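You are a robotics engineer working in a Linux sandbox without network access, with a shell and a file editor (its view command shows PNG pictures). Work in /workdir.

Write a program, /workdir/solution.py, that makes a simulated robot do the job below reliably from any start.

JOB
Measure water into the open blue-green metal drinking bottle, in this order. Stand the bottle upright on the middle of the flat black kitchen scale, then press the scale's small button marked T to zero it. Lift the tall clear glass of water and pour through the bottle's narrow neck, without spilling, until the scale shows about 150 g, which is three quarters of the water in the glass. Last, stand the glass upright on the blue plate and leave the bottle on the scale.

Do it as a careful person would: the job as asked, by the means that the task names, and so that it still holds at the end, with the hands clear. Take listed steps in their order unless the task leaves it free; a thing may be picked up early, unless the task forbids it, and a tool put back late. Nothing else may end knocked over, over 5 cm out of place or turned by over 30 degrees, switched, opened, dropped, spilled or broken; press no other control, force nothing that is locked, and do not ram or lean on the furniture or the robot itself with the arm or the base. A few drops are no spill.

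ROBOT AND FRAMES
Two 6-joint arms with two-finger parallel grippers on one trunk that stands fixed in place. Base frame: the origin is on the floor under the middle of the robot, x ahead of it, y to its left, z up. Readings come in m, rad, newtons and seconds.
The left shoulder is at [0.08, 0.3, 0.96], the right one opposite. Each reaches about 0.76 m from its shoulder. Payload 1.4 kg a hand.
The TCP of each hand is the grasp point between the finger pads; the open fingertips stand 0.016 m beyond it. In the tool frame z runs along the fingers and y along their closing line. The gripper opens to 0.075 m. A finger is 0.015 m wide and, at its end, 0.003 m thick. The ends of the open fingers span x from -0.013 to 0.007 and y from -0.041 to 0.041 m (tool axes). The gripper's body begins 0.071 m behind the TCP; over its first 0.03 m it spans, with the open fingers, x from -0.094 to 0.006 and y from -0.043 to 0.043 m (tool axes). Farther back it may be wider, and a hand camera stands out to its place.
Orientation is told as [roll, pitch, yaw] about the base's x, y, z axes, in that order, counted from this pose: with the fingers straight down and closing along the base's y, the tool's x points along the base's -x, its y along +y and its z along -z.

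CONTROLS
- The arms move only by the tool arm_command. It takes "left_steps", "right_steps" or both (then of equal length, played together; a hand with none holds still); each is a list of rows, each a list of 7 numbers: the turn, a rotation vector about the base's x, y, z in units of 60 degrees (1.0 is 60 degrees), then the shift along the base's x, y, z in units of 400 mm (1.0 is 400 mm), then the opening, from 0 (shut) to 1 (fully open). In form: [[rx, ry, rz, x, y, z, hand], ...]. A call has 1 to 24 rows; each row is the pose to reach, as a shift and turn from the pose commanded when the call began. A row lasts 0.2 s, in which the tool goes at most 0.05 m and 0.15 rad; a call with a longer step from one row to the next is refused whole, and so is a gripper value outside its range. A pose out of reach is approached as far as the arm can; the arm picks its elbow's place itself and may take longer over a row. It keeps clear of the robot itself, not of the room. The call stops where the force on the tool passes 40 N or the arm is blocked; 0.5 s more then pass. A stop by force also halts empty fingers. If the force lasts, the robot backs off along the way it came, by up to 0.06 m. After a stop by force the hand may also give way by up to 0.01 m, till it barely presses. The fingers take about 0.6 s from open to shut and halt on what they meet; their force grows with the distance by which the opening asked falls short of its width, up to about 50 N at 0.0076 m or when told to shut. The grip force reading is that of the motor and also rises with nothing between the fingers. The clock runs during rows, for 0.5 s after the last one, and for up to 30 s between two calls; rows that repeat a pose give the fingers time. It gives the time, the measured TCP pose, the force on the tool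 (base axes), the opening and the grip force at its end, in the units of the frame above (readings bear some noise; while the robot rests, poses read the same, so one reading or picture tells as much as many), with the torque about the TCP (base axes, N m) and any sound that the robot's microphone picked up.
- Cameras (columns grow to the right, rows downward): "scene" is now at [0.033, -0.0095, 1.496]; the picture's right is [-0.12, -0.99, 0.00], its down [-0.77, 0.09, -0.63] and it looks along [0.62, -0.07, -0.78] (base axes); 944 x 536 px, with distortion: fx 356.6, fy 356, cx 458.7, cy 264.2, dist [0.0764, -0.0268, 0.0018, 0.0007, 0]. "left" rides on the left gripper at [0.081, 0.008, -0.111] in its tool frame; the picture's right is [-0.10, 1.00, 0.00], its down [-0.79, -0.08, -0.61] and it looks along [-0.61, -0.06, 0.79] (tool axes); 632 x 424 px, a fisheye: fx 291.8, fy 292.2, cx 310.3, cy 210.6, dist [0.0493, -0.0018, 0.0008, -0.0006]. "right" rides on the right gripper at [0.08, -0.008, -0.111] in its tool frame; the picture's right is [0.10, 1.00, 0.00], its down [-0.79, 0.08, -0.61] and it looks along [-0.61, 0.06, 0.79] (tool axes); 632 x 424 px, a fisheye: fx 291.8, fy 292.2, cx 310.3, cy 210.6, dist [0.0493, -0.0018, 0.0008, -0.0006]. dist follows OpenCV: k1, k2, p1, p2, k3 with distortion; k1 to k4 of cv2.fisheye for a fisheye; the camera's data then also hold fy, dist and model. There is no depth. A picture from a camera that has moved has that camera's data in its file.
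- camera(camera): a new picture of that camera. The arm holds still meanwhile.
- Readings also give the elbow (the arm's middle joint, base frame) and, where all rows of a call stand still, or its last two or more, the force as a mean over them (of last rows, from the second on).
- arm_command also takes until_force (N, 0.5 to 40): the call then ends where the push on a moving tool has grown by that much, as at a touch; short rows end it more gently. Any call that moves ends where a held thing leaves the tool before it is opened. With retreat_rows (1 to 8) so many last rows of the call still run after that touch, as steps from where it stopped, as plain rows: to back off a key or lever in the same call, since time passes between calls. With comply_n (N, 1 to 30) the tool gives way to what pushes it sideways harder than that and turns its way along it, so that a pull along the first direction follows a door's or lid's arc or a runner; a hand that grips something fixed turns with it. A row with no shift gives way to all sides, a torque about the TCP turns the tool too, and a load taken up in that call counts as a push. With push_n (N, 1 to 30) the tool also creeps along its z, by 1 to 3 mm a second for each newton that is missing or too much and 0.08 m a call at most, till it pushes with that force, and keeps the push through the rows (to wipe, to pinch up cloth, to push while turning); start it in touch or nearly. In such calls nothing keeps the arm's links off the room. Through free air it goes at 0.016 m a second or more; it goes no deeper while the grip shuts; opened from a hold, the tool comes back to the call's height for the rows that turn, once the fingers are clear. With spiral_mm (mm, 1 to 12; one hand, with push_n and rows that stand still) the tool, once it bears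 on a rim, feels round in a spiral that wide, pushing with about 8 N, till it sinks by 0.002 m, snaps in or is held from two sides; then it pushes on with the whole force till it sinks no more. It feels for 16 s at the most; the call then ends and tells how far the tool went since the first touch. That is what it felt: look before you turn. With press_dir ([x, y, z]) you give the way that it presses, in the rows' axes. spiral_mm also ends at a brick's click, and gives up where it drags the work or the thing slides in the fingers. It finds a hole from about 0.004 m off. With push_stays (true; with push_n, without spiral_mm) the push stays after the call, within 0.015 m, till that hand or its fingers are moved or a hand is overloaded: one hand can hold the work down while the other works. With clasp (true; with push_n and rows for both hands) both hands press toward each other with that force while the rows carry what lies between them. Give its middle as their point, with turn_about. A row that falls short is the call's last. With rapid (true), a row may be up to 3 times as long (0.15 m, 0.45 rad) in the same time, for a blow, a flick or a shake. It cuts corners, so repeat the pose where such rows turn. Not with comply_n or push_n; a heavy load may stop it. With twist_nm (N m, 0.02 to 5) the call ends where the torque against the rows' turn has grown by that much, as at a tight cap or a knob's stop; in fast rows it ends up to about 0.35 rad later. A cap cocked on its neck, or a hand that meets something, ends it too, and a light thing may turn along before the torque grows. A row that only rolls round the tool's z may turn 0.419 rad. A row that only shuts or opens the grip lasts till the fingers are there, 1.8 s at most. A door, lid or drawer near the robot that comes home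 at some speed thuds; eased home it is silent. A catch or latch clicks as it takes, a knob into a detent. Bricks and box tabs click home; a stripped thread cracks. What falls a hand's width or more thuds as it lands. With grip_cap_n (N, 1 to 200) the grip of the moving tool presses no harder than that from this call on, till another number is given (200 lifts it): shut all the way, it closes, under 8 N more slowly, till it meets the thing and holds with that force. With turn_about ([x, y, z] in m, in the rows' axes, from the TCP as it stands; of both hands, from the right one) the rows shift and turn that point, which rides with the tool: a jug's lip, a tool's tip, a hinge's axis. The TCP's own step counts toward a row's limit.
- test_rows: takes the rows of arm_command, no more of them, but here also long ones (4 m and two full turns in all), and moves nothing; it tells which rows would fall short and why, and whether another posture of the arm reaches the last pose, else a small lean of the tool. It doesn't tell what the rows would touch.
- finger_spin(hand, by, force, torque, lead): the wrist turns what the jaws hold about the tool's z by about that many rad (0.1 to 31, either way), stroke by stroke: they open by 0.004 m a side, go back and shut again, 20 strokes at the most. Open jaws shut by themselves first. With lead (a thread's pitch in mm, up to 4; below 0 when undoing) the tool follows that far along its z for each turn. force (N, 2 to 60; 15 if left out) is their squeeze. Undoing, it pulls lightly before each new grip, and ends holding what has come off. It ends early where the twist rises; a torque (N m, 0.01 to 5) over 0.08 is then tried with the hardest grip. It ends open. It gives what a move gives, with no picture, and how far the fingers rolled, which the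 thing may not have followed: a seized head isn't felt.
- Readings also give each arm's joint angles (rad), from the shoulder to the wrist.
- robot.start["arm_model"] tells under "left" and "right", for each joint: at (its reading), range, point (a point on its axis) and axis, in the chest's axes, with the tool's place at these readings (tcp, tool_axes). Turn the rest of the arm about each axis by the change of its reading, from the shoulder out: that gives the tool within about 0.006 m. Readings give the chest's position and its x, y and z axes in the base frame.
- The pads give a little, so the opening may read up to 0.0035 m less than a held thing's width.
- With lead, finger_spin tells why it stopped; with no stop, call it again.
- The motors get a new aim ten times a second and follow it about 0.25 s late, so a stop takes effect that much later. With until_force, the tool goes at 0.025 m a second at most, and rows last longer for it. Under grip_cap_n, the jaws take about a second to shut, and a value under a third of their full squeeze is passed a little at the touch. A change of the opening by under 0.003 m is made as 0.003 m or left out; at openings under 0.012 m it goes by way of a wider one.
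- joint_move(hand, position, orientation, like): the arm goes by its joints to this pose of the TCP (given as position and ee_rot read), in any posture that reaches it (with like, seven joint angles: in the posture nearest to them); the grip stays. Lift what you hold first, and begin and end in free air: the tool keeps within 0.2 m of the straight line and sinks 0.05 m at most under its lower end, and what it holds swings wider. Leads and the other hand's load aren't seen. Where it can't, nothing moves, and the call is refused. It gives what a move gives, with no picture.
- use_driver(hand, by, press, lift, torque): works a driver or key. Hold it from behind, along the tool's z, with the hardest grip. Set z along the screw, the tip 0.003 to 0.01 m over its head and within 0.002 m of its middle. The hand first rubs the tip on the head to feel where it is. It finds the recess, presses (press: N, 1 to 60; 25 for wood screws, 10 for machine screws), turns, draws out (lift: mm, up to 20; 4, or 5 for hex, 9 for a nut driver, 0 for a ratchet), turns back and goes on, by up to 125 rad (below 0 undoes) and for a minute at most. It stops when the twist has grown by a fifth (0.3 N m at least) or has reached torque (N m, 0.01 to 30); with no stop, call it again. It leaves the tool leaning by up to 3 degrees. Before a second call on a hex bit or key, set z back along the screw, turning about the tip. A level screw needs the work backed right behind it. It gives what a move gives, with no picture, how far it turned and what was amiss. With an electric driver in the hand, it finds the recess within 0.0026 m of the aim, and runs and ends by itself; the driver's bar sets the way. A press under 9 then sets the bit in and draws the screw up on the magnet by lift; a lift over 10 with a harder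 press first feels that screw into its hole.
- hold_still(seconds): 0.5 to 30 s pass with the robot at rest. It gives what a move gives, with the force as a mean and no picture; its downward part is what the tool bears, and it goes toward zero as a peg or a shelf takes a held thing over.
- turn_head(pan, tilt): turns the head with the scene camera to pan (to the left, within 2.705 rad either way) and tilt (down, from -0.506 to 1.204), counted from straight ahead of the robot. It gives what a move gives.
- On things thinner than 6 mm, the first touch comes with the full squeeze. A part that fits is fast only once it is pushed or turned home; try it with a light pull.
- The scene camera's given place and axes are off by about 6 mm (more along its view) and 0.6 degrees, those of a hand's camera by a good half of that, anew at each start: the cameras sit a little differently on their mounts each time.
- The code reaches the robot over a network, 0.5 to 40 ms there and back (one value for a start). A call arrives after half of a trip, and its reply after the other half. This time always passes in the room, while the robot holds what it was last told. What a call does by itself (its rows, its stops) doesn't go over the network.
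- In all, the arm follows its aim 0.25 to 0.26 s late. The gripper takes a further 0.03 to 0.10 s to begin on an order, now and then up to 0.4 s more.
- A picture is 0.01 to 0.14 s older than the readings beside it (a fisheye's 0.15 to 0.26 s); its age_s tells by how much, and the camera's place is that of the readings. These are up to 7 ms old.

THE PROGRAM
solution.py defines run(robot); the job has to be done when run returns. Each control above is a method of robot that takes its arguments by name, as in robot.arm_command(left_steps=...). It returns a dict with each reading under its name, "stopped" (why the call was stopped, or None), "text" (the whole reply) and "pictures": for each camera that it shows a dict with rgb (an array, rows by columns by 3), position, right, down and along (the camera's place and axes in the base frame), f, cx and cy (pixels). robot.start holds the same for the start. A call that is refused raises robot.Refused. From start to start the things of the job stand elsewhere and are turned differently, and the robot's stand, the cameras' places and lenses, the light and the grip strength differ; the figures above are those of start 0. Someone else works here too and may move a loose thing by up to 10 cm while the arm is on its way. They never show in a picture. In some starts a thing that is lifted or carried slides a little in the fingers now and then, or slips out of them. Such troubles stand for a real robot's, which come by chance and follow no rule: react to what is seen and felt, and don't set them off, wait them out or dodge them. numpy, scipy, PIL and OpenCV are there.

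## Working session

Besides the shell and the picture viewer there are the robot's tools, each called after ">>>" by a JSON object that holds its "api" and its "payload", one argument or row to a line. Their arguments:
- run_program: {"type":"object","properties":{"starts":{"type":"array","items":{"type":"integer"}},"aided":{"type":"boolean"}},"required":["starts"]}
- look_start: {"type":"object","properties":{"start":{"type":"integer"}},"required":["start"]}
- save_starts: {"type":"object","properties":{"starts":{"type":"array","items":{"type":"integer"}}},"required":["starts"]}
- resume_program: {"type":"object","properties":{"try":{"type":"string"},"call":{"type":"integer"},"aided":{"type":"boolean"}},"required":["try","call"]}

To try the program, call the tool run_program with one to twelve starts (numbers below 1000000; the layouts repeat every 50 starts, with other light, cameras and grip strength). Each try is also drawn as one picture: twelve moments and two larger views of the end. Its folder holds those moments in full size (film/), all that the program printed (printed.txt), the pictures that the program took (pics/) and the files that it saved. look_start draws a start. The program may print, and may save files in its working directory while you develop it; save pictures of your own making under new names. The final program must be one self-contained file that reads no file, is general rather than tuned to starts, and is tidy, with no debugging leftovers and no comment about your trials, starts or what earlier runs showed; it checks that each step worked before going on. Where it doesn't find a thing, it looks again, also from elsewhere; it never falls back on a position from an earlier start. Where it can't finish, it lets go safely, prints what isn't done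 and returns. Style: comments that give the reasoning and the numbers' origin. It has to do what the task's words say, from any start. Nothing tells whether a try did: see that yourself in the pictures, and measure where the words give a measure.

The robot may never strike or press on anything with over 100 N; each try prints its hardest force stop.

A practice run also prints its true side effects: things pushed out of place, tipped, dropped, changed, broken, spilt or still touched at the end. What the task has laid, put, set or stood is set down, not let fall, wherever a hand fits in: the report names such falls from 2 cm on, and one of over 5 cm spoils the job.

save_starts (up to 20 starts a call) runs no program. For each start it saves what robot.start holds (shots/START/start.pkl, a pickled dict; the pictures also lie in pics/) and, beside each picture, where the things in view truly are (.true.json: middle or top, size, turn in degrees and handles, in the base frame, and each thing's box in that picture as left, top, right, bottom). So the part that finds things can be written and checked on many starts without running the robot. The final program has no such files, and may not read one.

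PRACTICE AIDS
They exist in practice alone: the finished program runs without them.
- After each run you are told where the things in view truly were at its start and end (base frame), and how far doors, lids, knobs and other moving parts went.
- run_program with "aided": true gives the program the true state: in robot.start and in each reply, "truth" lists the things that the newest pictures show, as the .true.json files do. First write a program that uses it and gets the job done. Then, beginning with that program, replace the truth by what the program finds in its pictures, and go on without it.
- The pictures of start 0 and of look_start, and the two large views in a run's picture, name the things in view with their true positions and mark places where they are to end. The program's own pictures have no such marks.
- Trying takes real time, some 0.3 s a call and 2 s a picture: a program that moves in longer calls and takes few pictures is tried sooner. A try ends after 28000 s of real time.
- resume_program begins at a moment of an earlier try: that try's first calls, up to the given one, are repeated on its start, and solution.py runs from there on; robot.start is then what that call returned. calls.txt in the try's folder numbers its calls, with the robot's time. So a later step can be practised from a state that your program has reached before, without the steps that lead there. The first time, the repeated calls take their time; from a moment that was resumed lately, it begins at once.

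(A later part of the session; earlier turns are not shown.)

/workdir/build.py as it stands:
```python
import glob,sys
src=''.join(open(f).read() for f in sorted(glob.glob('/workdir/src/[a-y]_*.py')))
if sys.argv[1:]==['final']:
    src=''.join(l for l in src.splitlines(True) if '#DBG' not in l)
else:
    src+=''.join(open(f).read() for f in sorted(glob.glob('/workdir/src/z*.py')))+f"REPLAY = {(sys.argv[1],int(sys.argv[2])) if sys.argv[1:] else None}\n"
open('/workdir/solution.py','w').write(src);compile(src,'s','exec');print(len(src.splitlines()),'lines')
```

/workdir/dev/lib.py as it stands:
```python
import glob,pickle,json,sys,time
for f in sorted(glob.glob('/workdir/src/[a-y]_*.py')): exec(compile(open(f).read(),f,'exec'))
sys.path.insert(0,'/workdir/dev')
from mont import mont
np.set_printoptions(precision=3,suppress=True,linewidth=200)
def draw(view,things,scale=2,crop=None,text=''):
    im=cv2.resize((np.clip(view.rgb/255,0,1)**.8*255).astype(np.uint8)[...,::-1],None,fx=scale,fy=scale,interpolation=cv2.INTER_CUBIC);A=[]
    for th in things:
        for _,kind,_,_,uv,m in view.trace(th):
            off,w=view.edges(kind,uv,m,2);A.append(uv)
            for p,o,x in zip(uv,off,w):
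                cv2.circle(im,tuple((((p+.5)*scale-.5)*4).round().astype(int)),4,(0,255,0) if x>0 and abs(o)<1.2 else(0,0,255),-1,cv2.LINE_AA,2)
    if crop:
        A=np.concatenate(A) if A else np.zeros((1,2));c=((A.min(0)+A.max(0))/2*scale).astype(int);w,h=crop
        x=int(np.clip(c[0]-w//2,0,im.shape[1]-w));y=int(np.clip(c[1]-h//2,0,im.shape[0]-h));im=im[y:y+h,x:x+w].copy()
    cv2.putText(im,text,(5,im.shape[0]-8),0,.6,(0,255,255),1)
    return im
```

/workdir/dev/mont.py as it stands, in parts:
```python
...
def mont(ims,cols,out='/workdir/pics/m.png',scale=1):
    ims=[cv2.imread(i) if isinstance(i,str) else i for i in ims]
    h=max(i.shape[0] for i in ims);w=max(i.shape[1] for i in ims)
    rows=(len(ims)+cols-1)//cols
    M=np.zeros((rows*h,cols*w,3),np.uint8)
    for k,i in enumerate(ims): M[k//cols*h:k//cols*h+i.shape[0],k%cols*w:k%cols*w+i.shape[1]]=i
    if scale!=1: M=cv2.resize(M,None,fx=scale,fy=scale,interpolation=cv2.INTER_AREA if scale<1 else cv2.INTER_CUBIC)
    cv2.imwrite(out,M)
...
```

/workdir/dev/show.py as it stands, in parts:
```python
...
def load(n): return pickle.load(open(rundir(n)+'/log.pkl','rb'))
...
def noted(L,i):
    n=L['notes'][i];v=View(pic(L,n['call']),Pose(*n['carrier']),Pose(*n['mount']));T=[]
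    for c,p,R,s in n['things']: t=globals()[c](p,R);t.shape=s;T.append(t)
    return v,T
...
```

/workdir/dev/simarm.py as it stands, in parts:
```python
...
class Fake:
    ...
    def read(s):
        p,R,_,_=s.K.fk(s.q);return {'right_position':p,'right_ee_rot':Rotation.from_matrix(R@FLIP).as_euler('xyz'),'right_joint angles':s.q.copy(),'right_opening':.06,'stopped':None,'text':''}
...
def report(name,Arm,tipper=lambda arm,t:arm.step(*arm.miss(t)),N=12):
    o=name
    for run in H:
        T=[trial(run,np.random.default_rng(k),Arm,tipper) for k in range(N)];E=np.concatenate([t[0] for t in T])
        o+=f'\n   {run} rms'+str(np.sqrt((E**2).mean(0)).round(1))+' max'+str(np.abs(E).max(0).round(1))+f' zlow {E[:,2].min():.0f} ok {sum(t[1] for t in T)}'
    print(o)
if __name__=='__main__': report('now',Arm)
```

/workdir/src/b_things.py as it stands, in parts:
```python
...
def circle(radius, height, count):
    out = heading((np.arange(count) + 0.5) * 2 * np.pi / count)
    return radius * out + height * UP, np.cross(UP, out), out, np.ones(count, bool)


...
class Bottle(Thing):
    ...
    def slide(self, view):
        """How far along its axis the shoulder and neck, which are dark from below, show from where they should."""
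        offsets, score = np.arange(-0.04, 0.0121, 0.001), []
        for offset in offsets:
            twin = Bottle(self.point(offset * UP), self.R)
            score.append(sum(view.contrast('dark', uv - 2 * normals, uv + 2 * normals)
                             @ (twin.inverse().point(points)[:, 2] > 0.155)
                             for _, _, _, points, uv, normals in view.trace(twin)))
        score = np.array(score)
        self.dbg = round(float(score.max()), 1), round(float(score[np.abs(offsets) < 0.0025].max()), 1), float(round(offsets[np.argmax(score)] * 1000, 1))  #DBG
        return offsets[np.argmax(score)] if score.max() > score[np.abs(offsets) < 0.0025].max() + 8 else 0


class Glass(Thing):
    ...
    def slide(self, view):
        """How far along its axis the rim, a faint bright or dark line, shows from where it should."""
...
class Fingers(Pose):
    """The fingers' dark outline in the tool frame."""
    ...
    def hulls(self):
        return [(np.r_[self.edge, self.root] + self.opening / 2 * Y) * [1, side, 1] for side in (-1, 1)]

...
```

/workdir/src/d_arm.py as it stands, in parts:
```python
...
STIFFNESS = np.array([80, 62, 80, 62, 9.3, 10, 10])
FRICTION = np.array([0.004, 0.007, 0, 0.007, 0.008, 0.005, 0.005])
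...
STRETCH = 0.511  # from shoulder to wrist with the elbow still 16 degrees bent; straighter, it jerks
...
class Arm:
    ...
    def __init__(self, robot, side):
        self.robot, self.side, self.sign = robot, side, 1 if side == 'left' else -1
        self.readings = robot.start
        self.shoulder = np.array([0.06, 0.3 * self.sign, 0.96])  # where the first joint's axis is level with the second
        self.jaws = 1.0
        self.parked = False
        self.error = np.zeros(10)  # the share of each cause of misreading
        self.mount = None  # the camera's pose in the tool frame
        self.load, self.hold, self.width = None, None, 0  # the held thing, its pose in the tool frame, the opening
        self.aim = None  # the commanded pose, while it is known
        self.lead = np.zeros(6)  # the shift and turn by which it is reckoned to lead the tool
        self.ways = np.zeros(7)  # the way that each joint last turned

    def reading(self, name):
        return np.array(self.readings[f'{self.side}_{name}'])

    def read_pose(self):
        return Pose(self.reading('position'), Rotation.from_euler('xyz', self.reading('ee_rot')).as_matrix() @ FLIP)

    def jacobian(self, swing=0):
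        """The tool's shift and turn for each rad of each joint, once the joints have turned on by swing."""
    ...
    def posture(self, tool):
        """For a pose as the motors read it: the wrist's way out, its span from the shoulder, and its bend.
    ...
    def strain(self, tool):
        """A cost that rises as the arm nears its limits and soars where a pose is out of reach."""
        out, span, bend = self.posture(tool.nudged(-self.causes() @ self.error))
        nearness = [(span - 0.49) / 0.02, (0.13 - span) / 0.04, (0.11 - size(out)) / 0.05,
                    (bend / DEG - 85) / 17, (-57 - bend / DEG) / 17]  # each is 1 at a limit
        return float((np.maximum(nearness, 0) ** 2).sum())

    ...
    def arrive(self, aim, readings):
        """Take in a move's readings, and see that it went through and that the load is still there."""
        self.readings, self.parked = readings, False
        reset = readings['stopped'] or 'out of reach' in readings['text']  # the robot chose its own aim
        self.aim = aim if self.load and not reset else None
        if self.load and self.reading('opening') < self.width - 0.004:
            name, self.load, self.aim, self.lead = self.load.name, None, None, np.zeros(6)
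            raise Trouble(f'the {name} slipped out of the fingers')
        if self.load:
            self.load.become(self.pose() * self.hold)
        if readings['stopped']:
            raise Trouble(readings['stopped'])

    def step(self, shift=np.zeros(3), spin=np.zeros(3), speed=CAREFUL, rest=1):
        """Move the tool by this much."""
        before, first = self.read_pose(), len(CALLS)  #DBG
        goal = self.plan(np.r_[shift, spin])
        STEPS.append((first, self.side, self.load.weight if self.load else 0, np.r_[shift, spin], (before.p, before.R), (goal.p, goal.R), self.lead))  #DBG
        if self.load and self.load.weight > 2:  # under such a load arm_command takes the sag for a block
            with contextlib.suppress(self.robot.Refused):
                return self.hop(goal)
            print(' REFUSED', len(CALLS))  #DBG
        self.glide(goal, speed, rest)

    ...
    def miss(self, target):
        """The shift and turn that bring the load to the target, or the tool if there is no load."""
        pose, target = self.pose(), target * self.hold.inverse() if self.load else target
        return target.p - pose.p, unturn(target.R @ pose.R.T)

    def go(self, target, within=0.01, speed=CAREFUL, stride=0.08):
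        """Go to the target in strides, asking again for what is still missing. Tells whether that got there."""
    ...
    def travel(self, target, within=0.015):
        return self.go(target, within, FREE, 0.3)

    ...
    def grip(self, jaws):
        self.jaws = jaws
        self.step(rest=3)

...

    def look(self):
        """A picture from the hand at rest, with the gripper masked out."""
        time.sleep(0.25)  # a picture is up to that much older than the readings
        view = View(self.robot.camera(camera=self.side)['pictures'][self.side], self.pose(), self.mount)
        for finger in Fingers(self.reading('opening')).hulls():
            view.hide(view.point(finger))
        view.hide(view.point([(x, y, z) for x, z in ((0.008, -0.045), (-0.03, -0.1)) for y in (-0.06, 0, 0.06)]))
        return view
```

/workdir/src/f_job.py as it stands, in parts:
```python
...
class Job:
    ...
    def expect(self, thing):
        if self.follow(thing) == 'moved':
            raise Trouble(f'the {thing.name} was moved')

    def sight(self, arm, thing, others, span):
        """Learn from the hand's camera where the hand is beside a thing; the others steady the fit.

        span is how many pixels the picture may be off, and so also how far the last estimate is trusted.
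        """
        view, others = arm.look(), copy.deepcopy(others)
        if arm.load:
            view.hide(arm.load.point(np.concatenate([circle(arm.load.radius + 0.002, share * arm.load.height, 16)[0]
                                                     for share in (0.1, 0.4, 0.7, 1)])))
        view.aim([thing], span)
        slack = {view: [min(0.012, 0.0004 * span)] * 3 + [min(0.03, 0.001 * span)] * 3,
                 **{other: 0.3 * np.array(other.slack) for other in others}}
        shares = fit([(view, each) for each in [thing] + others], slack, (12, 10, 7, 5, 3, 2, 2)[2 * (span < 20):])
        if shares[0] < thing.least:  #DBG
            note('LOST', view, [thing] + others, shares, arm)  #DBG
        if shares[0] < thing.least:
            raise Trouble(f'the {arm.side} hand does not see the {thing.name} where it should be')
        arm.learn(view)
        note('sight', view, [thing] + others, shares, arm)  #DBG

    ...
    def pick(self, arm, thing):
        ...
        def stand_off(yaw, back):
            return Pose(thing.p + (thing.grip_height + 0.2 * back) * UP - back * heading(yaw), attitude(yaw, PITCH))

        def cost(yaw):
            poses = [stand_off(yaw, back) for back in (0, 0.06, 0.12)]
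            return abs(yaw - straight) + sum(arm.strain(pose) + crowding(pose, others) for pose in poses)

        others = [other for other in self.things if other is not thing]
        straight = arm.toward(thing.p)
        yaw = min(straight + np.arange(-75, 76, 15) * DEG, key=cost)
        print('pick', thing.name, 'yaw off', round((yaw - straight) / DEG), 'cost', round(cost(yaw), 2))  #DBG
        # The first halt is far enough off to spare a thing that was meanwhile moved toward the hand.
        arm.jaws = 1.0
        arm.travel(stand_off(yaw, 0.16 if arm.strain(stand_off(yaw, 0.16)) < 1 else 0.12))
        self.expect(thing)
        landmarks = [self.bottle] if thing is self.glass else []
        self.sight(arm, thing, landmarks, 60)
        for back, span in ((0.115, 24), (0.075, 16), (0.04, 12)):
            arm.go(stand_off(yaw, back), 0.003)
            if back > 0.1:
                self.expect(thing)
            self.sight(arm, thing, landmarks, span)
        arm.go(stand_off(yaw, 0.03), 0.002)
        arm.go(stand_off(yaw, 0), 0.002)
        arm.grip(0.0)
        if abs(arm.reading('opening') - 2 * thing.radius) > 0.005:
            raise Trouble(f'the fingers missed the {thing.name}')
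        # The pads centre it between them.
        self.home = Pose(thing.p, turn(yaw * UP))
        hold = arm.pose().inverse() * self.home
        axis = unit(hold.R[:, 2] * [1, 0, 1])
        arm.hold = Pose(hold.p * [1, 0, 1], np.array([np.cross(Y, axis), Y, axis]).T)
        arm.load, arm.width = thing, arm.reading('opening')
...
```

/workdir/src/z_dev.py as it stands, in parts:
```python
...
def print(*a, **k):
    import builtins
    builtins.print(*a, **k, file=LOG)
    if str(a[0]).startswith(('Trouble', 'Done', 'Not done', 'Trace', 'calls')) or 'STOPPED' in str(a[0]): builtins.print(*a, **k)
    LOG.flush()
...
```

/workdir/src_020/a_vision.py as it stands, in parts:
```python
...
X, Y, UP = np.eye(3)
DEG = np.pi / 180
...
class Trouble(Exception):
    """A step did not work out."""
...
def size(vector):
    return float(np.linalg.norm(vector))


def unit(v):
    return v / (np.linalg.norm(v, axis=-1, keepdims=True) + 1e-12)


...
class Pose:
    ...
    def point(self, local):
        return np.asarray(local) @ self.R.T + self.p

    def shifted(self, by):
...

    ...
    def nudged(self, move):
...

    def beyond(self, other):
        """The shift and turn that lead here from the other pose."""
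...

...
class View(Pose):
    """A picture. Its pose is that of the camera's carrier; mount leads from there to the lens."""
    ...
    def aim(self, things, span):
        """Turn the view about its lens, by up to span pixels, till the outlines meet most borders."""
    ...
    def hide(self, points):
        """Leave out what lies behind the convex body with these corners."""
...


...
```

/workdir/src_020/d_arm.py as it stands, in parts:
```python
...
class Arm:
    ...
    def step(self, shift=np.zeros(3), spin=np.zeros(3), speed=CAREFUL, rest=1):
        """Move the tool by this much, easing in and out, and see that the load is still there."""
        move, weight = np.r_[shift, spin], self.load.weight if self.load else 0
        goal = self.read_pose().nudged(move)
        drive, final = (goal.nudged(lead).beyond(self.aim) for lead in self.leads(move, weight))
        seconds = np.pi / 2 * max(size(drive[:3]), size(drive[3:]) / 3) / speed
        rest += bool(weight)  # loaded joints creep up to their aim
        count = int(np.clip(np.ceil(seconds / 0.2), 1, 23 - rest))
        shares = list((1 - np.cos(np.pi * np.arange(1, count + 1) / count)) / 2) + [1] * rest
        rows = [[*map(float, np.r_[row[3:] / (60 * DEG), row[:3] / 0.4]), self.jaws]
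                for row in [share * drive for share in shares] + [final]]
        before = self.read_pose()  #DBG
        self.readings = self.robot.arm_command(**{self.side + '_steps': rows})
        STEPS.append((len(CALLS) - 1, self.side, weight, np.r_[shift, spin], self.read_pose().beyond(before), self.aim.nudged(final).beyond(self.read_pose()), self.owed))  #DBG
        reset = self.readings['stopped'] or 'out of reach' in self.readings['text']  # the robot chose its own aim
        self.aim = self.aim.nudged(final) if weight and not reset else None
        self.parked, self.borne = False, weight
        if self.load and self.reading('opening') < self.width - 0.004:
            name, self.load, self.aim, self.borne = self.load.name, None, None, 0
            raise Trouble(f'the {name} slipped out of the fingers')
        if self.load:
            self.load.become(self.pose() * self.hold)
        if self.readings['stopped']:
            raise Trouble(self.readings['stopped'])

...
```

```bash
cd /workdir && cat > dev/simvar.py <<'E'
from simarm import *
def make(lp=0,lr=0,measured=False,grow=0,W=np.ones(7),small=.012):
    class A(Arm):
        def plan(self, move):
            pose, weight = self.read_pose(), self.load.weight if self.load else 0
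            self.aim = self.aim or pose.nudged(self.lead)
            J=self.jacobian();Ji=np.linalg.pinv(J,.003)
            if lp and size(move[:3])<small:
                ax=np.r_[0,0,0,J[3:,1]];G=np.diag([lp**2]*3+[1e-6]*3)+lr**2*np.outer(ax,ax);B=J*W
                swing=W*(B.T@np.linalg.solve(B@B.T+G,move));move=J@swing
            else: swing = np.clip(Ji @ move, -0.5, 0.5)
            sag=weight*self.jacobian(swing)[2]/STIFFNESS;band=FRICTION+grow*np.abs(sag)*[0,1,0,0,0,0,0]
            if measured:
                old=getattr(self,'sag',sag*0);Jm=self.jacobian(old/2)
                self.ways=np.clip((np.linalg.pinv(Jm,.003)@self.aim.beyond(pose)-old)/(band+1e-9),-1,1);self.lead=Jm@(old+self.ways*band)
            self.sag=sag
            unforeseen = self.aim.beyond(pose) - self.lead
            way = np.tanh(swing / 0.004)
            self.ways = way + (1 - np.abs(way)) * self.ways
            lag = sag + self.ways * band
            self.lead = self.jacobian(swing + lag / 2) @ lag
            goal = pose.nudged(move).nudged(self.lead + unforeseen)
            out, span, _ = self.posture(goal)
            return goal.shifted(-max(span - STRETCH, 0) * unit(out))
    return A
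V={'meas':dict(measured=True,grow=.15),'grow':dict(grow=.15),'lp.1':dict(lp=.1),'lp.1 lr1':dict(lp=.1,lr=1),'lp.1 lr1 grow':dict(lp=.1,lr=1,grow=.15),'lp.1 lr1 meas':dict(lp=.1,lr=1,grow=.15,measured=True),'lp.1 meas':dict(lp=.1,grow=.15,measured=True),'lp.1 grow':dict(lp=.1,grow=.15)}
if __name__=='__main__':
    for k,v in V.items(): report(k,make(**v))
E
cd dev && time python3 simvar.py
```

```text
meas
   23s0 rms[0.8 1.  3.3 0.3 0.6] max[3.1 2.6 8.9 0.9 1.2] zlow -9 ok 11
   23s4 rms[0.7 0.9 2.4 0.2 0.5] max[2.7 2.  6.9 0.7 1.1] zlow -7 ok 12
   23s8 rms[0.8 0.9 2.2 0.2 0.5] max[2.2 2.1 7.1 0.7 0.9] zlow -7 ok 12
   23s32 rms[0.9 0.9 3.2 0.2 0.5] max[ 3.2  2.2 13.7  0.7  1.8] zlow -14 ok 12
grow
   23s0 rms[1.2 1.  6.8 0.3 0.8] max[ 4.6  2.8 29.1  0.8  3.3] zlow -29 ok 10
   23s4 rms[0.8 1.  2.2 0.2 0.5] max[2.3 2.5 7.  0.7 1. ] zlow -7 ok 12
   23s8 rms[0.8 1.  2.2 0.3 0.5] max[2.8 2.6 7.5 0.7 1.1] zlow -7 ok 12
   23s32 rms[0.9 1.1 3.3 0.3 0.6] max[ 2.9  2.5 11.8  0.7  1.4] zlow -12 ok 12
lp.1
   23s0 rms[4.5 1.  3.9 0.3 0.6] max[ 7.   2.5 10.2  0.8  1.5] zlow -10 ok 12
   23s4 rms[1.  1.1 2.4 0.2 0.5] max[3.  3.  6.9 0.7 1.1] zlow -7 ok 12
   23s8 rms[0.9 1.1 2.4 0.3 0.5] max[3.3 2.9 6.9 0.7 0.9] zlow -7 ok 12
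   23s32 rms[2.4 1.1 3.3 0.3 0.6] max[ 5.3  2.9 10.9  0.7  1.2] zlow -9 ok 12
lp.1 lr1
   23s0 rms[2.3 1.1 3.1 0.3 2.4] max[ 4.3  3.6 11.1  0.8  3.8] zlow -11 ok 12
   23s4 rms[0.8 1.1 2.4 0.2 0.5] max[2.7 3.  7.3 0.7 1.4] zlow -7 ok 12
   23s8 rms[0.7 1.  2.3 0.3 0.5] max[2.  2.9 6.8 0.7 1. ] zlow -7 ok 12
   23s32 rms[0.8 1.1 2.9 0.2 0.9] max[2.2 2.8 9.5 0.7 2.3] zlow -9 ok 12
lp.1 lr1 grow
   23s0 rms[1.9 1.  3.5 0.3 2.3] max[ 4.7  3.5 11.9  0.8  3.8] zlow -9 ok 12
   23s4 rms[0.6 1.1 1.8 0.3 0.5] max[1.7 2.9 5.6 0.7 1.1] zlow -6 ok 12
   23s8 rms[0.8 1.  1.9 0.3 0.5] max[2.8 2.9 5.5 0.7 1.1] zlow -5 ok 12
   23s32 rms[0.8 1.1 3.4 0.2 0.9] max[ 2.5  3.2 12.9  0.7  2.2] zlow -8 ok 12
lp.1 lr1 meas
   23s0 rms[1.9 0.8 2.8 0.3 2.4] max[3.6 2.4 6.9 1.  4. ] zlow -7 ok 11
   23s4 rms[0.7 0.9 1.7 0.2 0.4] max[2.3 2.5 5.7 0.7 1.1] zlow -5 ok 12
   23s8 rms[0.7 0.9 1.8 0.3 0.5] max[2.1 2.9 5.7 0.7 1.1] zlow -5 ok 12
   23s32 rms[0.8 0.9 2.6 0.3 0.9] max[2.1 2.7 7.  0.7 1.9] zlow -6 ok 12
lp.1 meas
   23s0 rms[3.9 0.8 3.5 0.3 0.5] max[6.9 2.3 8.4 0.9 1.2] zlow -6 ok 12
   23s4 rms[0.8 1.  2.2 0.2 0.5] max[2.1 2.6 6.1 0.7 1. ] zlow -5 ok 12
   23s8 rms[0.8 0.9 2.4 0.2 0.5] max[3.1 2.6 7.  0.7 1. ] zlow -5 ok 12
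   23s32 rms[1.9 1.  3.  0.3 0.5] max[5.1 2.4 8.3 0.8 1.1] zlow -8 ok 11
lp.1 grow
   23s0 rms[4.  1.  4.4 0.2 0.6] max[ 6.6  2.3 15.5  0.8  1.6] zlow -7 ok 12
   23s4 rms[0.9 1.1 2.1 0.3 0.5] max[2.5 3.  6.6 0.7 1.2] zlow -7 ok 12
   23s8 rms[0.8 1.1 2.2 0.2 0.5] max[3.1 2.9 6.1 0.7 1. ] zlow -6 ok 12
   23s32 rms[1.9 1.1 3.2 0.2 0.5] max[ 5.1  3.4 11.3  0.7  1.4] zlow -11 ok 12
real	0m38.080s
user	0m38.142s
sys	0m0.128s
```

```bash
cd /workdir && cat > dev/simvar2.py <<'E'
from simarm import *
def make(lp=0,lr=0,grow=0,W=np.ones(7),small=.012,soft=.004,G7=np.array([0,1,0,0,0,0,0])):
    class A(Arm):
        borne=0;trail=np.zeros(7)
        def plan(self, move):
            pose, weight = self.read_pose(), self.load.weight if self.load else 0
            J=self.jacobian();sag=self.borne*J[2]/STIFFNESS;Jm=self.jacobian(sag/2)
            self.aim = self.aim or pose.nudged(Jm@(sag+np.clip(self.trail,-FRICTION,FRICTION)))
            trail=np.linalg.pinv(Jm,.003)@self.aim.beyond(pose)-sag
            if lp and size(move[:3])<small:
                ax=np.r_[0,0,0,J[3:,1]];G=np.diag([lp**2]*3+[1e-6]*3)+lr**2*np.outer(ax,ax);B=J*W
                swing=W*(B.T@np.linalg.solve(B@B.T+G,move));move=J@swing
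            else: swing = np.clip(np.linalg.pinv(J,.003) @ move, -0.5, 0.5)
            sag=weight*self.jacobian(swing)[2]/STIFFNESS;band=FRICTION+grow*np.abs(sag)*G7
            self.trail=trail+np.tanh(swing/soft)*np.maximum(band-np.sign(swing)*trail,0);self.borne=weight
            goal = pose.nudged(move).nudged(self.jacobian(swing + sag / 2) @ (sag+self.trail))
            out, span, _ = self.posture(goal)
            return goal.shifted(-max(span - STRETCH, 0) * unit(out))
    return A
w=lambda a,b,c=1:np.array([1,a,1,b,c,1,1])
V={'plain':dict(grow=.15),'lp.1 lr1':dict(lp=.1,lr=1,grow=.15),'lp.05 lr1':dict(lp=.05,lr=1,grow=.15),'lp.05 lr.5':dict(lp=.05,lr=.5,grow=.15),'lp.1 lr1 soft8':dict(lp=.1,lr=1,grow=.15,soft=.008),'lp.1 lr1 g0':dict(lp=.1,lr=1),'lp.1 lr1 g.2':dict(lp=.1,lr=1,grow=.2),
'wrist':dict(lp=.04,lr=1,grow=.15,W=w(.3,.4)),'lp.1 lr1 gall':dict(lp=.1,lr=1,grow=.06,G7=np.ones(7))}
if __name__=='__main__':
    for k,v in V.items(): report(k,make(**v),N=20)
E
cd dev && time python3 simvar2.py | cut -c1-95
```

```text
plain
   23s0 rms[0.7 0.9 3.  0.3 0.5] max[2.3 2.2 9.2 0.9 1.2] zlow -9 ok 19
   23s4 rms[0.7 0.9 2.2 0.3 0.5] max[2.9 2.  7.6 0.8 1.1] zlow -8 ok 20
   23s8 rms[0.7 0.9 2.3 0.2 0.5] max[2.2 2.2 6.8 0.8 1.3] zlow -7 ok 20
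   23s32 rms[0.8 0.9 2.7 0.3 0.5] max[2.8 2.3 7.5 0.7 1.1] zlow -7 ok 19
lp.1 lr1
   23s0 rms[2.1 0.9 2.9 0.3 2.3] max[4.4 2.8 7.9 0.7 3.9] zlow -6 ok 19
   23s4 rms[0.6 0.9 1.7 0.3 0.5] max[1.8 3.  5.2 0.7 1.3] zlow -5 ok 20
   23s8 rms[0.7 1.  2.  0.2 0.5] max[2.1 3.  5.3 0.7 1.2] zlow -5 ok 20
   23s32 rms[0.6 1.  1.9 0.3 0.9] max[1.9 3.3 5.7 0.7 1.9] zlow -5 ok 20
lp.05 lr1
   23s0 rms[0.7 0.9 3.1 0.3 2.8] max[ 2.   2.7 10.9  1.1  4.4] zlow -10 ok 17
   23s4 rms[0.6 0.9 1.9 0.2 0.5] max[1.8 3.1 5.7 0.8 1.4] zlow -5 ok 20
   23s8 rms[0.7 0.9 1.9 0.2 0.5] max[2.3 3.1 5.8 0.7 1.3] zlow -6 ok 20
   23s32 rms[0.5 1.  2.1 0.3 1. ] max[2.1 3.4 9.3 0.7 2.1] zlow -9 ok 19
lp.05 lr.5
   23s0 rms[1.2 0.9 3.1 0.3 1.2] max[ 2.9  3.5 10.5  1.1  2.1] zlow -7 ok 20
   23s4 rms[0.7 0.9 1.9 0.3 0.5] max[1.9 2.2 6.9 0.8 1.3] zlow -5 ok 20
   23s8 rms[0.7 0.9 2.  0.3 0.5] max[2.1 3.  6.1 0.8 1.1] zlow -6 ok 20
   23s32 rms[0.7 0.9 2.4 0.3 0.8] max[1.8 2.2 6.9 0.7 1.9] zlow -7 ok 20
lp.1 lr1 soft8
   23s0 rms[2.2 0.9 2.9 0.3 2.3] max[4.3 2.9 9.2 0.8 3.9] zlow -6 ok 20
   23s4 rms[0.6 1.  1.8 0.2 0.5] max[2.  2.9 5.4 0.8 1.1] zlow -5 ok 20
   23s8 rms[0.6 1.  2.  0.2 0.5] max[1.9 3.  6.6 0.8 1.3] zlow -7 ok 20
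   23s32 rms[0.7 1.  2.1 0.3 0.9] max[2.2 3.4 8.8 0.7 1.9] zlow -6 ok 20
lp.1 lr1 g0
   23s0 rms[2.2 1.  3.  0.3 2.3] max[4.3 3.4 9.4 0.9 3.8] zlow -7 ok 18
   23s4 rms[0.7 1.  2.  0.2 0.5] max[2.3 3.  6.8 0.8 1.1] zlow -7 ok 20
   23s8 rms[0.6 1.  2.1 0.2 0.5] max[1.9 3.  6.3 0.8 1.1] zlow -5 ok 20
   23s32 rms[0.7 1.  2.2 0.3 0.9] max[3.1 3.3 8.  0.7 1.9] zlow -6 ok 20
lp.1 lr1 g.2
   23s0 rms[2.1 0.8 2.9 0.3 2.3] max[4.1 2.5 9.5 0.7 3.8] zlow -8 ok 19
   23s4 rms[0.6 0.9 1.7 0.3 0.5] max[2.1 3.  7.5 0.7 1.2] zlow -7 ok 19
   23s8 rms[0.7 1.  1.9 0.3 0.5] max[2.4 2.9 4.9 0.7 1.1] zlow -4 ok 20
   23s32 rms[0.7 0.9 2.3 0.3 0.9] max[ 2.8  3.3 10.2  0.8  2.5] zlow -10 ok 20
wrist
   23s0 rms[0.6 0.9 2.4 0.3 3.9] max[2.1 3.1 8.7 0.8 6.7] zlow -8 ok 20
   23s4 rms[0.7 0.8 1.7 0.3 0.5] max[2.2 2.3 5.  0.8 1.3] zlow -4 ok 20
   23s8 rms[0.7 1.  1.8 0.2 0.5] max[2.  3.1 5.9 0.7 1.3] zlow -6 ok 20
   23s32 rms[0.6 1.  2.2 0.3 1.1] max[2.7 3.4 9.7 0.8 2.5] zlow -9 ok 19
lp.1 lr1 gall
   23s0 rms[2.2 0.9 2.9 0.3 2.2] max[4.8 2.9 9.2 0.9 3.7] zlow -9 ok 18
   23s4 rms[0.7 0.9 2.  0.3 0.5] max[2.4 2.8 5.  0.7 1.2] zlow -5 ok 20
   23s8 rms[0.5 1.  2.  0.3 0.5] max[2.  2.9 5.9 0.7 1.3] zlow -5 ok 19
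   23s32 rms[0.6 1.  2.3 0.3 0.9] max[1.6 2.4 8.4 0.9 1.9] zlow -8 ok 20
real	1m20.158s
user	1m19.788s
sys	0m0.259s
```

```bash
cd /workdir && python3 - <<'E'
s=open('src/d_arm.py').read()
old=s[s.index("        self.lead = np.zeros(6)  #"):s.index("    def reading(self")]
s=s.replace(old,'''        self.borne = 0  # the weight that it allows for
        self.trail = np.zeros(7)  # rad by which friction keeps each joint behind it

''')
old=s[s.index("        pose, weight = self.read_pose(), self.load.weight if self.load else 0\n        self.aim = self.aim or"):s.index("        out, span, _ = self.posture(goal)")]
s=s.replace(old,'''        pose, weight = self.read_pose(), self.load.weight if self.load else 0
        sag = self.borne * self.jacobian()[2] / STIFFNESS
        midway = self.jacobian(sag / 2)
        self.aim = self.aim or pose.nudged(midway @ (sag + np.clip(self.trail, -FRICTION, FRICTION)))
        trail = np.linalg.pinv(midway, 0.003) @ self.aim.beyond(pose) - sag
        swing = np.clip(np.linalg.pinv(self.jacobian(), 0.003) @ move, -0.5, 0.5)
        sag = weight * self.jacobian(swing)[2] / STIFFNESS
        # A joint that is to turn first has its slack taken up; the shoulder's grows with the load.
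        slack = FRICTION + 0.15 * np.abs(sag) * np.eye(7)[1] - np.sign(swing) * trail
        self.trail, self.borne = trail + np.tanh(swing / 0.004) * np.maximum(slack, 0), weight
        goal = pose.nudged(move).nudged(self.jacobian(swing + sag / 2) @ (sag + self.trail))
''')
s=s.replace("name, self.load, self.aim, self.lead = self.load.name, None, None, np.zeros(6)","name, self.load, self.aim, self.borne = self.load.name, None, None, 0")
s=s.replace("(goal.p, goal.R), self.lead))","(goal.p, goal.R), self.jacobian() @ (self.borne * self.jacobian()[2] / STIFFNESS)))")
open('src/d_arm.py','w').write(s)
E
python3 - <<'E'
import sys;sys.path.insert(0,'/workdir/dev')
from show import *
L=load('23s8')
for k in(70,71,72,73,80):
    r=L['calls'][k][2]
    if 'right_position' in r: print(k,r['right_position'],r['right_joint angles'],r['right_elbow'],[l for l in r['text'].split('\n') if 'reach' in l])
ims=[]
for run,i in(('23s32',7),('23s0',7)):
    L=load(run);n=L['notes'][i];v,T=noted(L,i);r=next(c[2] for c in L['calls'][n['call']::-1] if 'left_position' in c[2])
    for f in Fingers(r['left_opening']).hulls(): v.hide(v.point(f))
    v.hide(v.point([(x, y, z) for x, z in ((0.008, -0.045), (-0.03, -0.1)) for y in (-0.06, 0, 0.06)]))
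    v.rgb[v.usable<.5]*=[1.5,1,1];v.rgb[v.usable<.5]+=[60,0,0]
    if run=='23s32': T[0].p=T[0].point(-.028*UP)
    ims.append(draw(v,T,2)[350:780,300:980])
mont(ims,2)
E
```

```text
72 [0.2521, -0.2941, 1.0619] [0.747, -1.204, 0.0, 2.515, 0.689, 2.524, 0.382] [-0.1059, -0.4541, 1.0551] ["right hand out of reach, approached as far as the arm can: row 5 (row 5: the arm would meet the robot's body; short by 0.03 m and 0.07 rad)"]
73 [0.252, -0.2946, 1.0622] [0.75, -1.204, 0.0, 2.515, 0.689, 2.531, 0.382] [-0.1059, -0.4541, 1.0551] ["right hand out of reach, approached as far as the arm can: row 1 (row 1: the arm would meet the robot's body; short by 0.015 m and 0.035 rad)"]
80 [0.3053, -0.2478, 1.0386] [0.719, -1.011, 0.0, 2.723, 0.099, 2.443, 0.188] [-0.0929, -0.4341, 1.0999] []
```

View /workdir/pics/m.png

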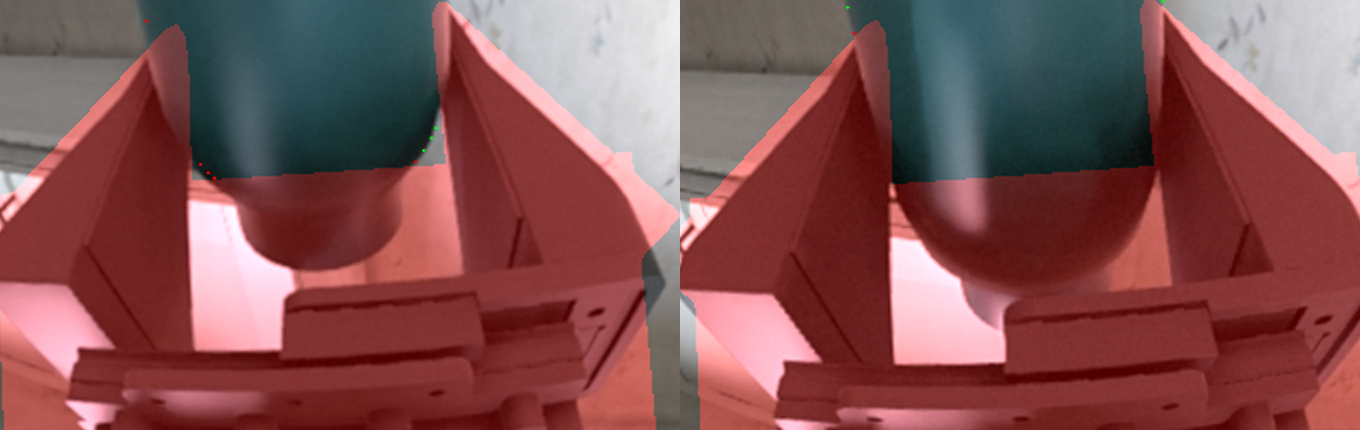

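```bash
cd /workdir && python3 - <<'E'
s=open('src/d_arm.py').read()
old=s[s.index("    def look(self):"):]
s=s.replace(old,'''    def look(self):
        """A picture from the hand at rest."""
        time.sleep(0.25)  # a picture is up to that much older than the readings
        return View(self.robot.camera(camera=self.side)['pictures'][self.side], self.pose(), self.mount)

    def look_past(self):
        """The same with the gripper and its load masked out."""
        view = self.look()
        for finger in Fingers(self.reading('opening')).hulls():
            view.hide(view.point(finger))
        view.hide(view.point([(x, y, z) for x, z in ((0.008, -0.045), (-0.03, -0.1)) for y in (-0.06, 0, 0.06)]))
        if self.load:
            view.hide(self.load.point(np.concatenate([circle(self.load.radius + 0.002, share * self.load.height, 16)[0]
                                                      for share in (0.1, 0.4, 0.7, 1)])))
        return view
''')
old=s[s.index("        nearness = [(span"):s.index("        return float((np.maximum(nearness")]
s=s.replace(old,'''        aside = np.arcsin(abs(np.cross(unit(out), tool.R[:, 2])[2]))  # far aside, the hand meets its own shoulder
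        nearness = [(span - 0.49) / 0.02, (0.13 - span) / 0.04, (0.11 - size(out)) / 0.05, (aside / DEG - 35) / 20,
                    (bend / DEG - 85) / 17, (-57 - bend / DEG) / 17]  # each is 1 at a limit
''')
open('src/d_arm.py','w').write(s)
s=open('src/f_job.py').read()
old=s[s.index("        if arm.load:\n            view.hide(arm.load.point"):s.index("        view.aim([thing], span)")]
s=s.replace(old,'').replace("view, others = arm.look(), copy","view, others = arm.look_past(), copy")
s=s.replace("for back in (0, 0.06, 0.12)]","for back in (0, 0.05, 0.09)]")
old=s[s.index("        arm.travel(stand_off(yaw, 0.16 if"):s.index("        arm.grip(0.0)")]
s=s.replace(old,'''        first = next((back for back in (0.16, 0.125) if arm.strain(stand_off(yaw, back)) < 1), 0.09)
        arm.travel(stand_off(yaw, first))
        self.expect(thing)
        landmarks = [self.bottle] if thing is self.glass else []
        self.sight(arm, thing, landmarks, 60)
        for back, span in ((0.115, 24), (0.075, 16), (0.04, 12)):
            arm.go(stand_off(yaw, min(back, first)), 0.003)
            if back > 0.1:
                self.expect(thing)
            self.sight(arm, thing, landmarks, span)
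        for back in (0.03, 0):
            arm.go(stand_off(yaw, back), 0.002)
            if size(arm.miss(stand_off(yaw, back))[0]) > 0.01:
                raise Trouble(f'the {arm.side} hand does not get at the {thing.name}')
''')
open('src/f_job.py','w').write(s)
s=open('src/b_things.py').read()
s=s.replace("np.arange(-0.04, 0.0121, 0.001), []","np.arange(-0.04, 0.0041, 0.001), []")
open('src/b_things.py','w').write(s)
E
cat > dev/t_bslide.py <<'E'
import sys;sys.path.insert(0,'/workdir/dev')
from show import *
for run in sys.argv[1:]:
    L=load(run);o=[]
    for i,n in enumerate(L['notes']):
        if n['tag']=='grip' and n['cam']=='left':
            v,T=noted(L,i);s=T[0].slide(v);o.append('%.0f/%.0f@%.0f'%T[0].dbg+('*' if s else ''))
    print(run,' '.join(o))
E
python3 dev/t_bslide.py 23s32 23s0 23s4 23s8 20s17 20s0 20s32 14s6; python3 dev/t_plan.py | cut -c1-150
```

```text
23s32 18/2@-26* 18/2@-25* 21/1@-26* 24/2@-26* 26/2@-26* 26/2@-26* 26/2@-26* 26/2@-27* 26/2@-27* 25/2@-27* 25/2@-27* 25/2@-27* 28/1@-26* 25/2@-26* 18/2@-25* 17/2@-25* 14/14@-1 14/14@-1 13/13@-1 18/18@-1 16/16@-1 15/15@-1 16/16@-1
23s0 13/13@1 13/13@1 19/19@1 15/15@0 15/15@0 16/16@1
23s4 10/10@2 12/12@1 15/15@0 13/13@0 14/14@0 16/16@0
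23s8 11/11@2 12/12@1 12/12@1 14/14@0 16/16@0 16/16@0
20s17 10/10@2 11/11@1 11/11@2 16/16@1 18/18@0 17/17@0 17/17@0
20s0 14/14@2 14/14@3 20/20@2 17/17@2 17/17@2 17/16@3
20s32 15/15@1 14/14@1 13/13@0 18/18@0 15/15@2 15/15@1 16/16@1 19/19@2 19/19@2 19/19@2 20/20@2 21/21@2 23/7@-8* 24/8@-8* 25/6@-8* 26/3@-9* 24/5@-9* 25/6@-8*
14s6 15/15@1 16/16@1 17/17@1 16/16@0 16/16@0 18/18@1
0 [0.68, 0.05] pick bottle  0  0.06 | press [ 0. 40.  0.] 0.32 | watch 0.07 | pick glass  0  0.2 | pour [  0. -10.] 1.88 |  [0.13, 0.34]
1 [0.58, -0.05] pick bottle  0  0.06 | press [ 0. 45.  0.] 0.17 | watch 0.1 | pick glass  0  0.2 | pour [ 0. 25.] 0.0 |  [0.0, 0.0]
4 [0.58, -0.1] pick bottle  0  0.06 | press [ 0. 40.  0.] 0.4 | watch 0.07 | pick glass  0  0.22 | pour [ 0. 25.] 0.0 |  [0.0, 0.0]
5 [0.58, 0.05] pick bottle  0  0.06 | press [ 0. 55.  0.] 0.0 | watch 0.15 | pick glass  0  0.2 | pour [ 0. 15.] 0.35 |  [0.0, 0.0]
6 [0.53, -0.05] pick bottle  0  0.06 | press [ 0. 50.  0.] 0.09 | watch 0.14 | pick glass  0  0.99 | pour [ 0. 25.] 0.0 |  [0.0, 0.0]
8 [0.53, 0.0] pick bottle  0  0.06 | press [ 0. 55.  0.] 0.0 | watch 0.19 | pick glass  0  0.2 | pour [ 0. 25.] 0.0 |  [0.0, 0.0]
10 [0.58, -0.1] pick bottle  0  0.06 | press [ 0. 40.  0.] 0.4 | watch 0.07 | pick glass  0  0.37 | pour [ 0. 25.] 0.0 |  [0.0, 0.0]
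11 [0.53, -0.05] pick bottle  0  0.06 | press [ 0. 50.  0.] 0.09 | watch 0.14 | pick glass  0  0.6 | pour [ 0. 25.] 0.0 |  [0.0, 0.0]
14 [0.58, 0.0] pick bottle  0  0.06 | press [ 0. 50.  0.] 0.09 | watch 0.12 | pick glass  0  0.2 | pour [ 0. 20.] 0.17 |  [0.0, 0.0]
17 [0.53, 0.0] pick bottle  0  0.06 | press [ 0. 45.  0.] 0.17 | watch 0.19 | pick glass  0  0.2 | pour [ 0. 25.] 0.0 |  [0.0, 0.0]
19 [0.53, -0.05] pick bottle  0  0.06 | press [ 0. 50.  0.] 0.09 | watch 0.14 | pick glass  0  0.2 | pour [ 0. 25.] 0.0 |  [0.0, 0.0]
22 [0.58, -0.1] pick bottle  0  0.06 | press [ 0. 40.  0.] 0.4 | watch 0.07 | pick glass  0  0.2 | pour [ 0. 25.] 0.0 |  [0.0, 0.0]
29 [0.58, -0.05] pick bottle  0  0.06 | press [ 0. 45.  0.] 0.17 | watch 0.1 | pick glass  0  0.25 | pour [ 0. 25.] 0.0 |  [0.0, 0.0]
32 [0.68, -0.05] pick bottle  0  0.06 | press [  0.  30. -45.] 0.76 | watch 0.05 | pick glass  0  0.2 | pour [0. 5.] 0.7 |  [0.13, 0.34]
33 [0.53, 0.0] pick bottle  0  0.06 | press [ 0. 55.  0.] 0.0 | watch 0.19 | pick glass  0  1.03 | pour [ 0. 25.] 0.0 |  [0.0, 0.0]
37 [0.68, 0.05] pick bottle  0  0.06 | press [ 0. 40.  0.] 0.32 | watch 0.07 | pick glass  0  0.2 | pour [  0. -10.] 1.88 |  [0.13, 0.34]
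39 [0.53, -0.05] pick bottle  0  0.06 | press [ 0. 50.  0.] 0.09 | watch 0.14 | pick glass  0  0.64 | pour [ 0. 25.] 0.0 |  [0.0, 0.0]
```

```bash
cd /workdir && python3 build.py
```

```text
1245 lines
```

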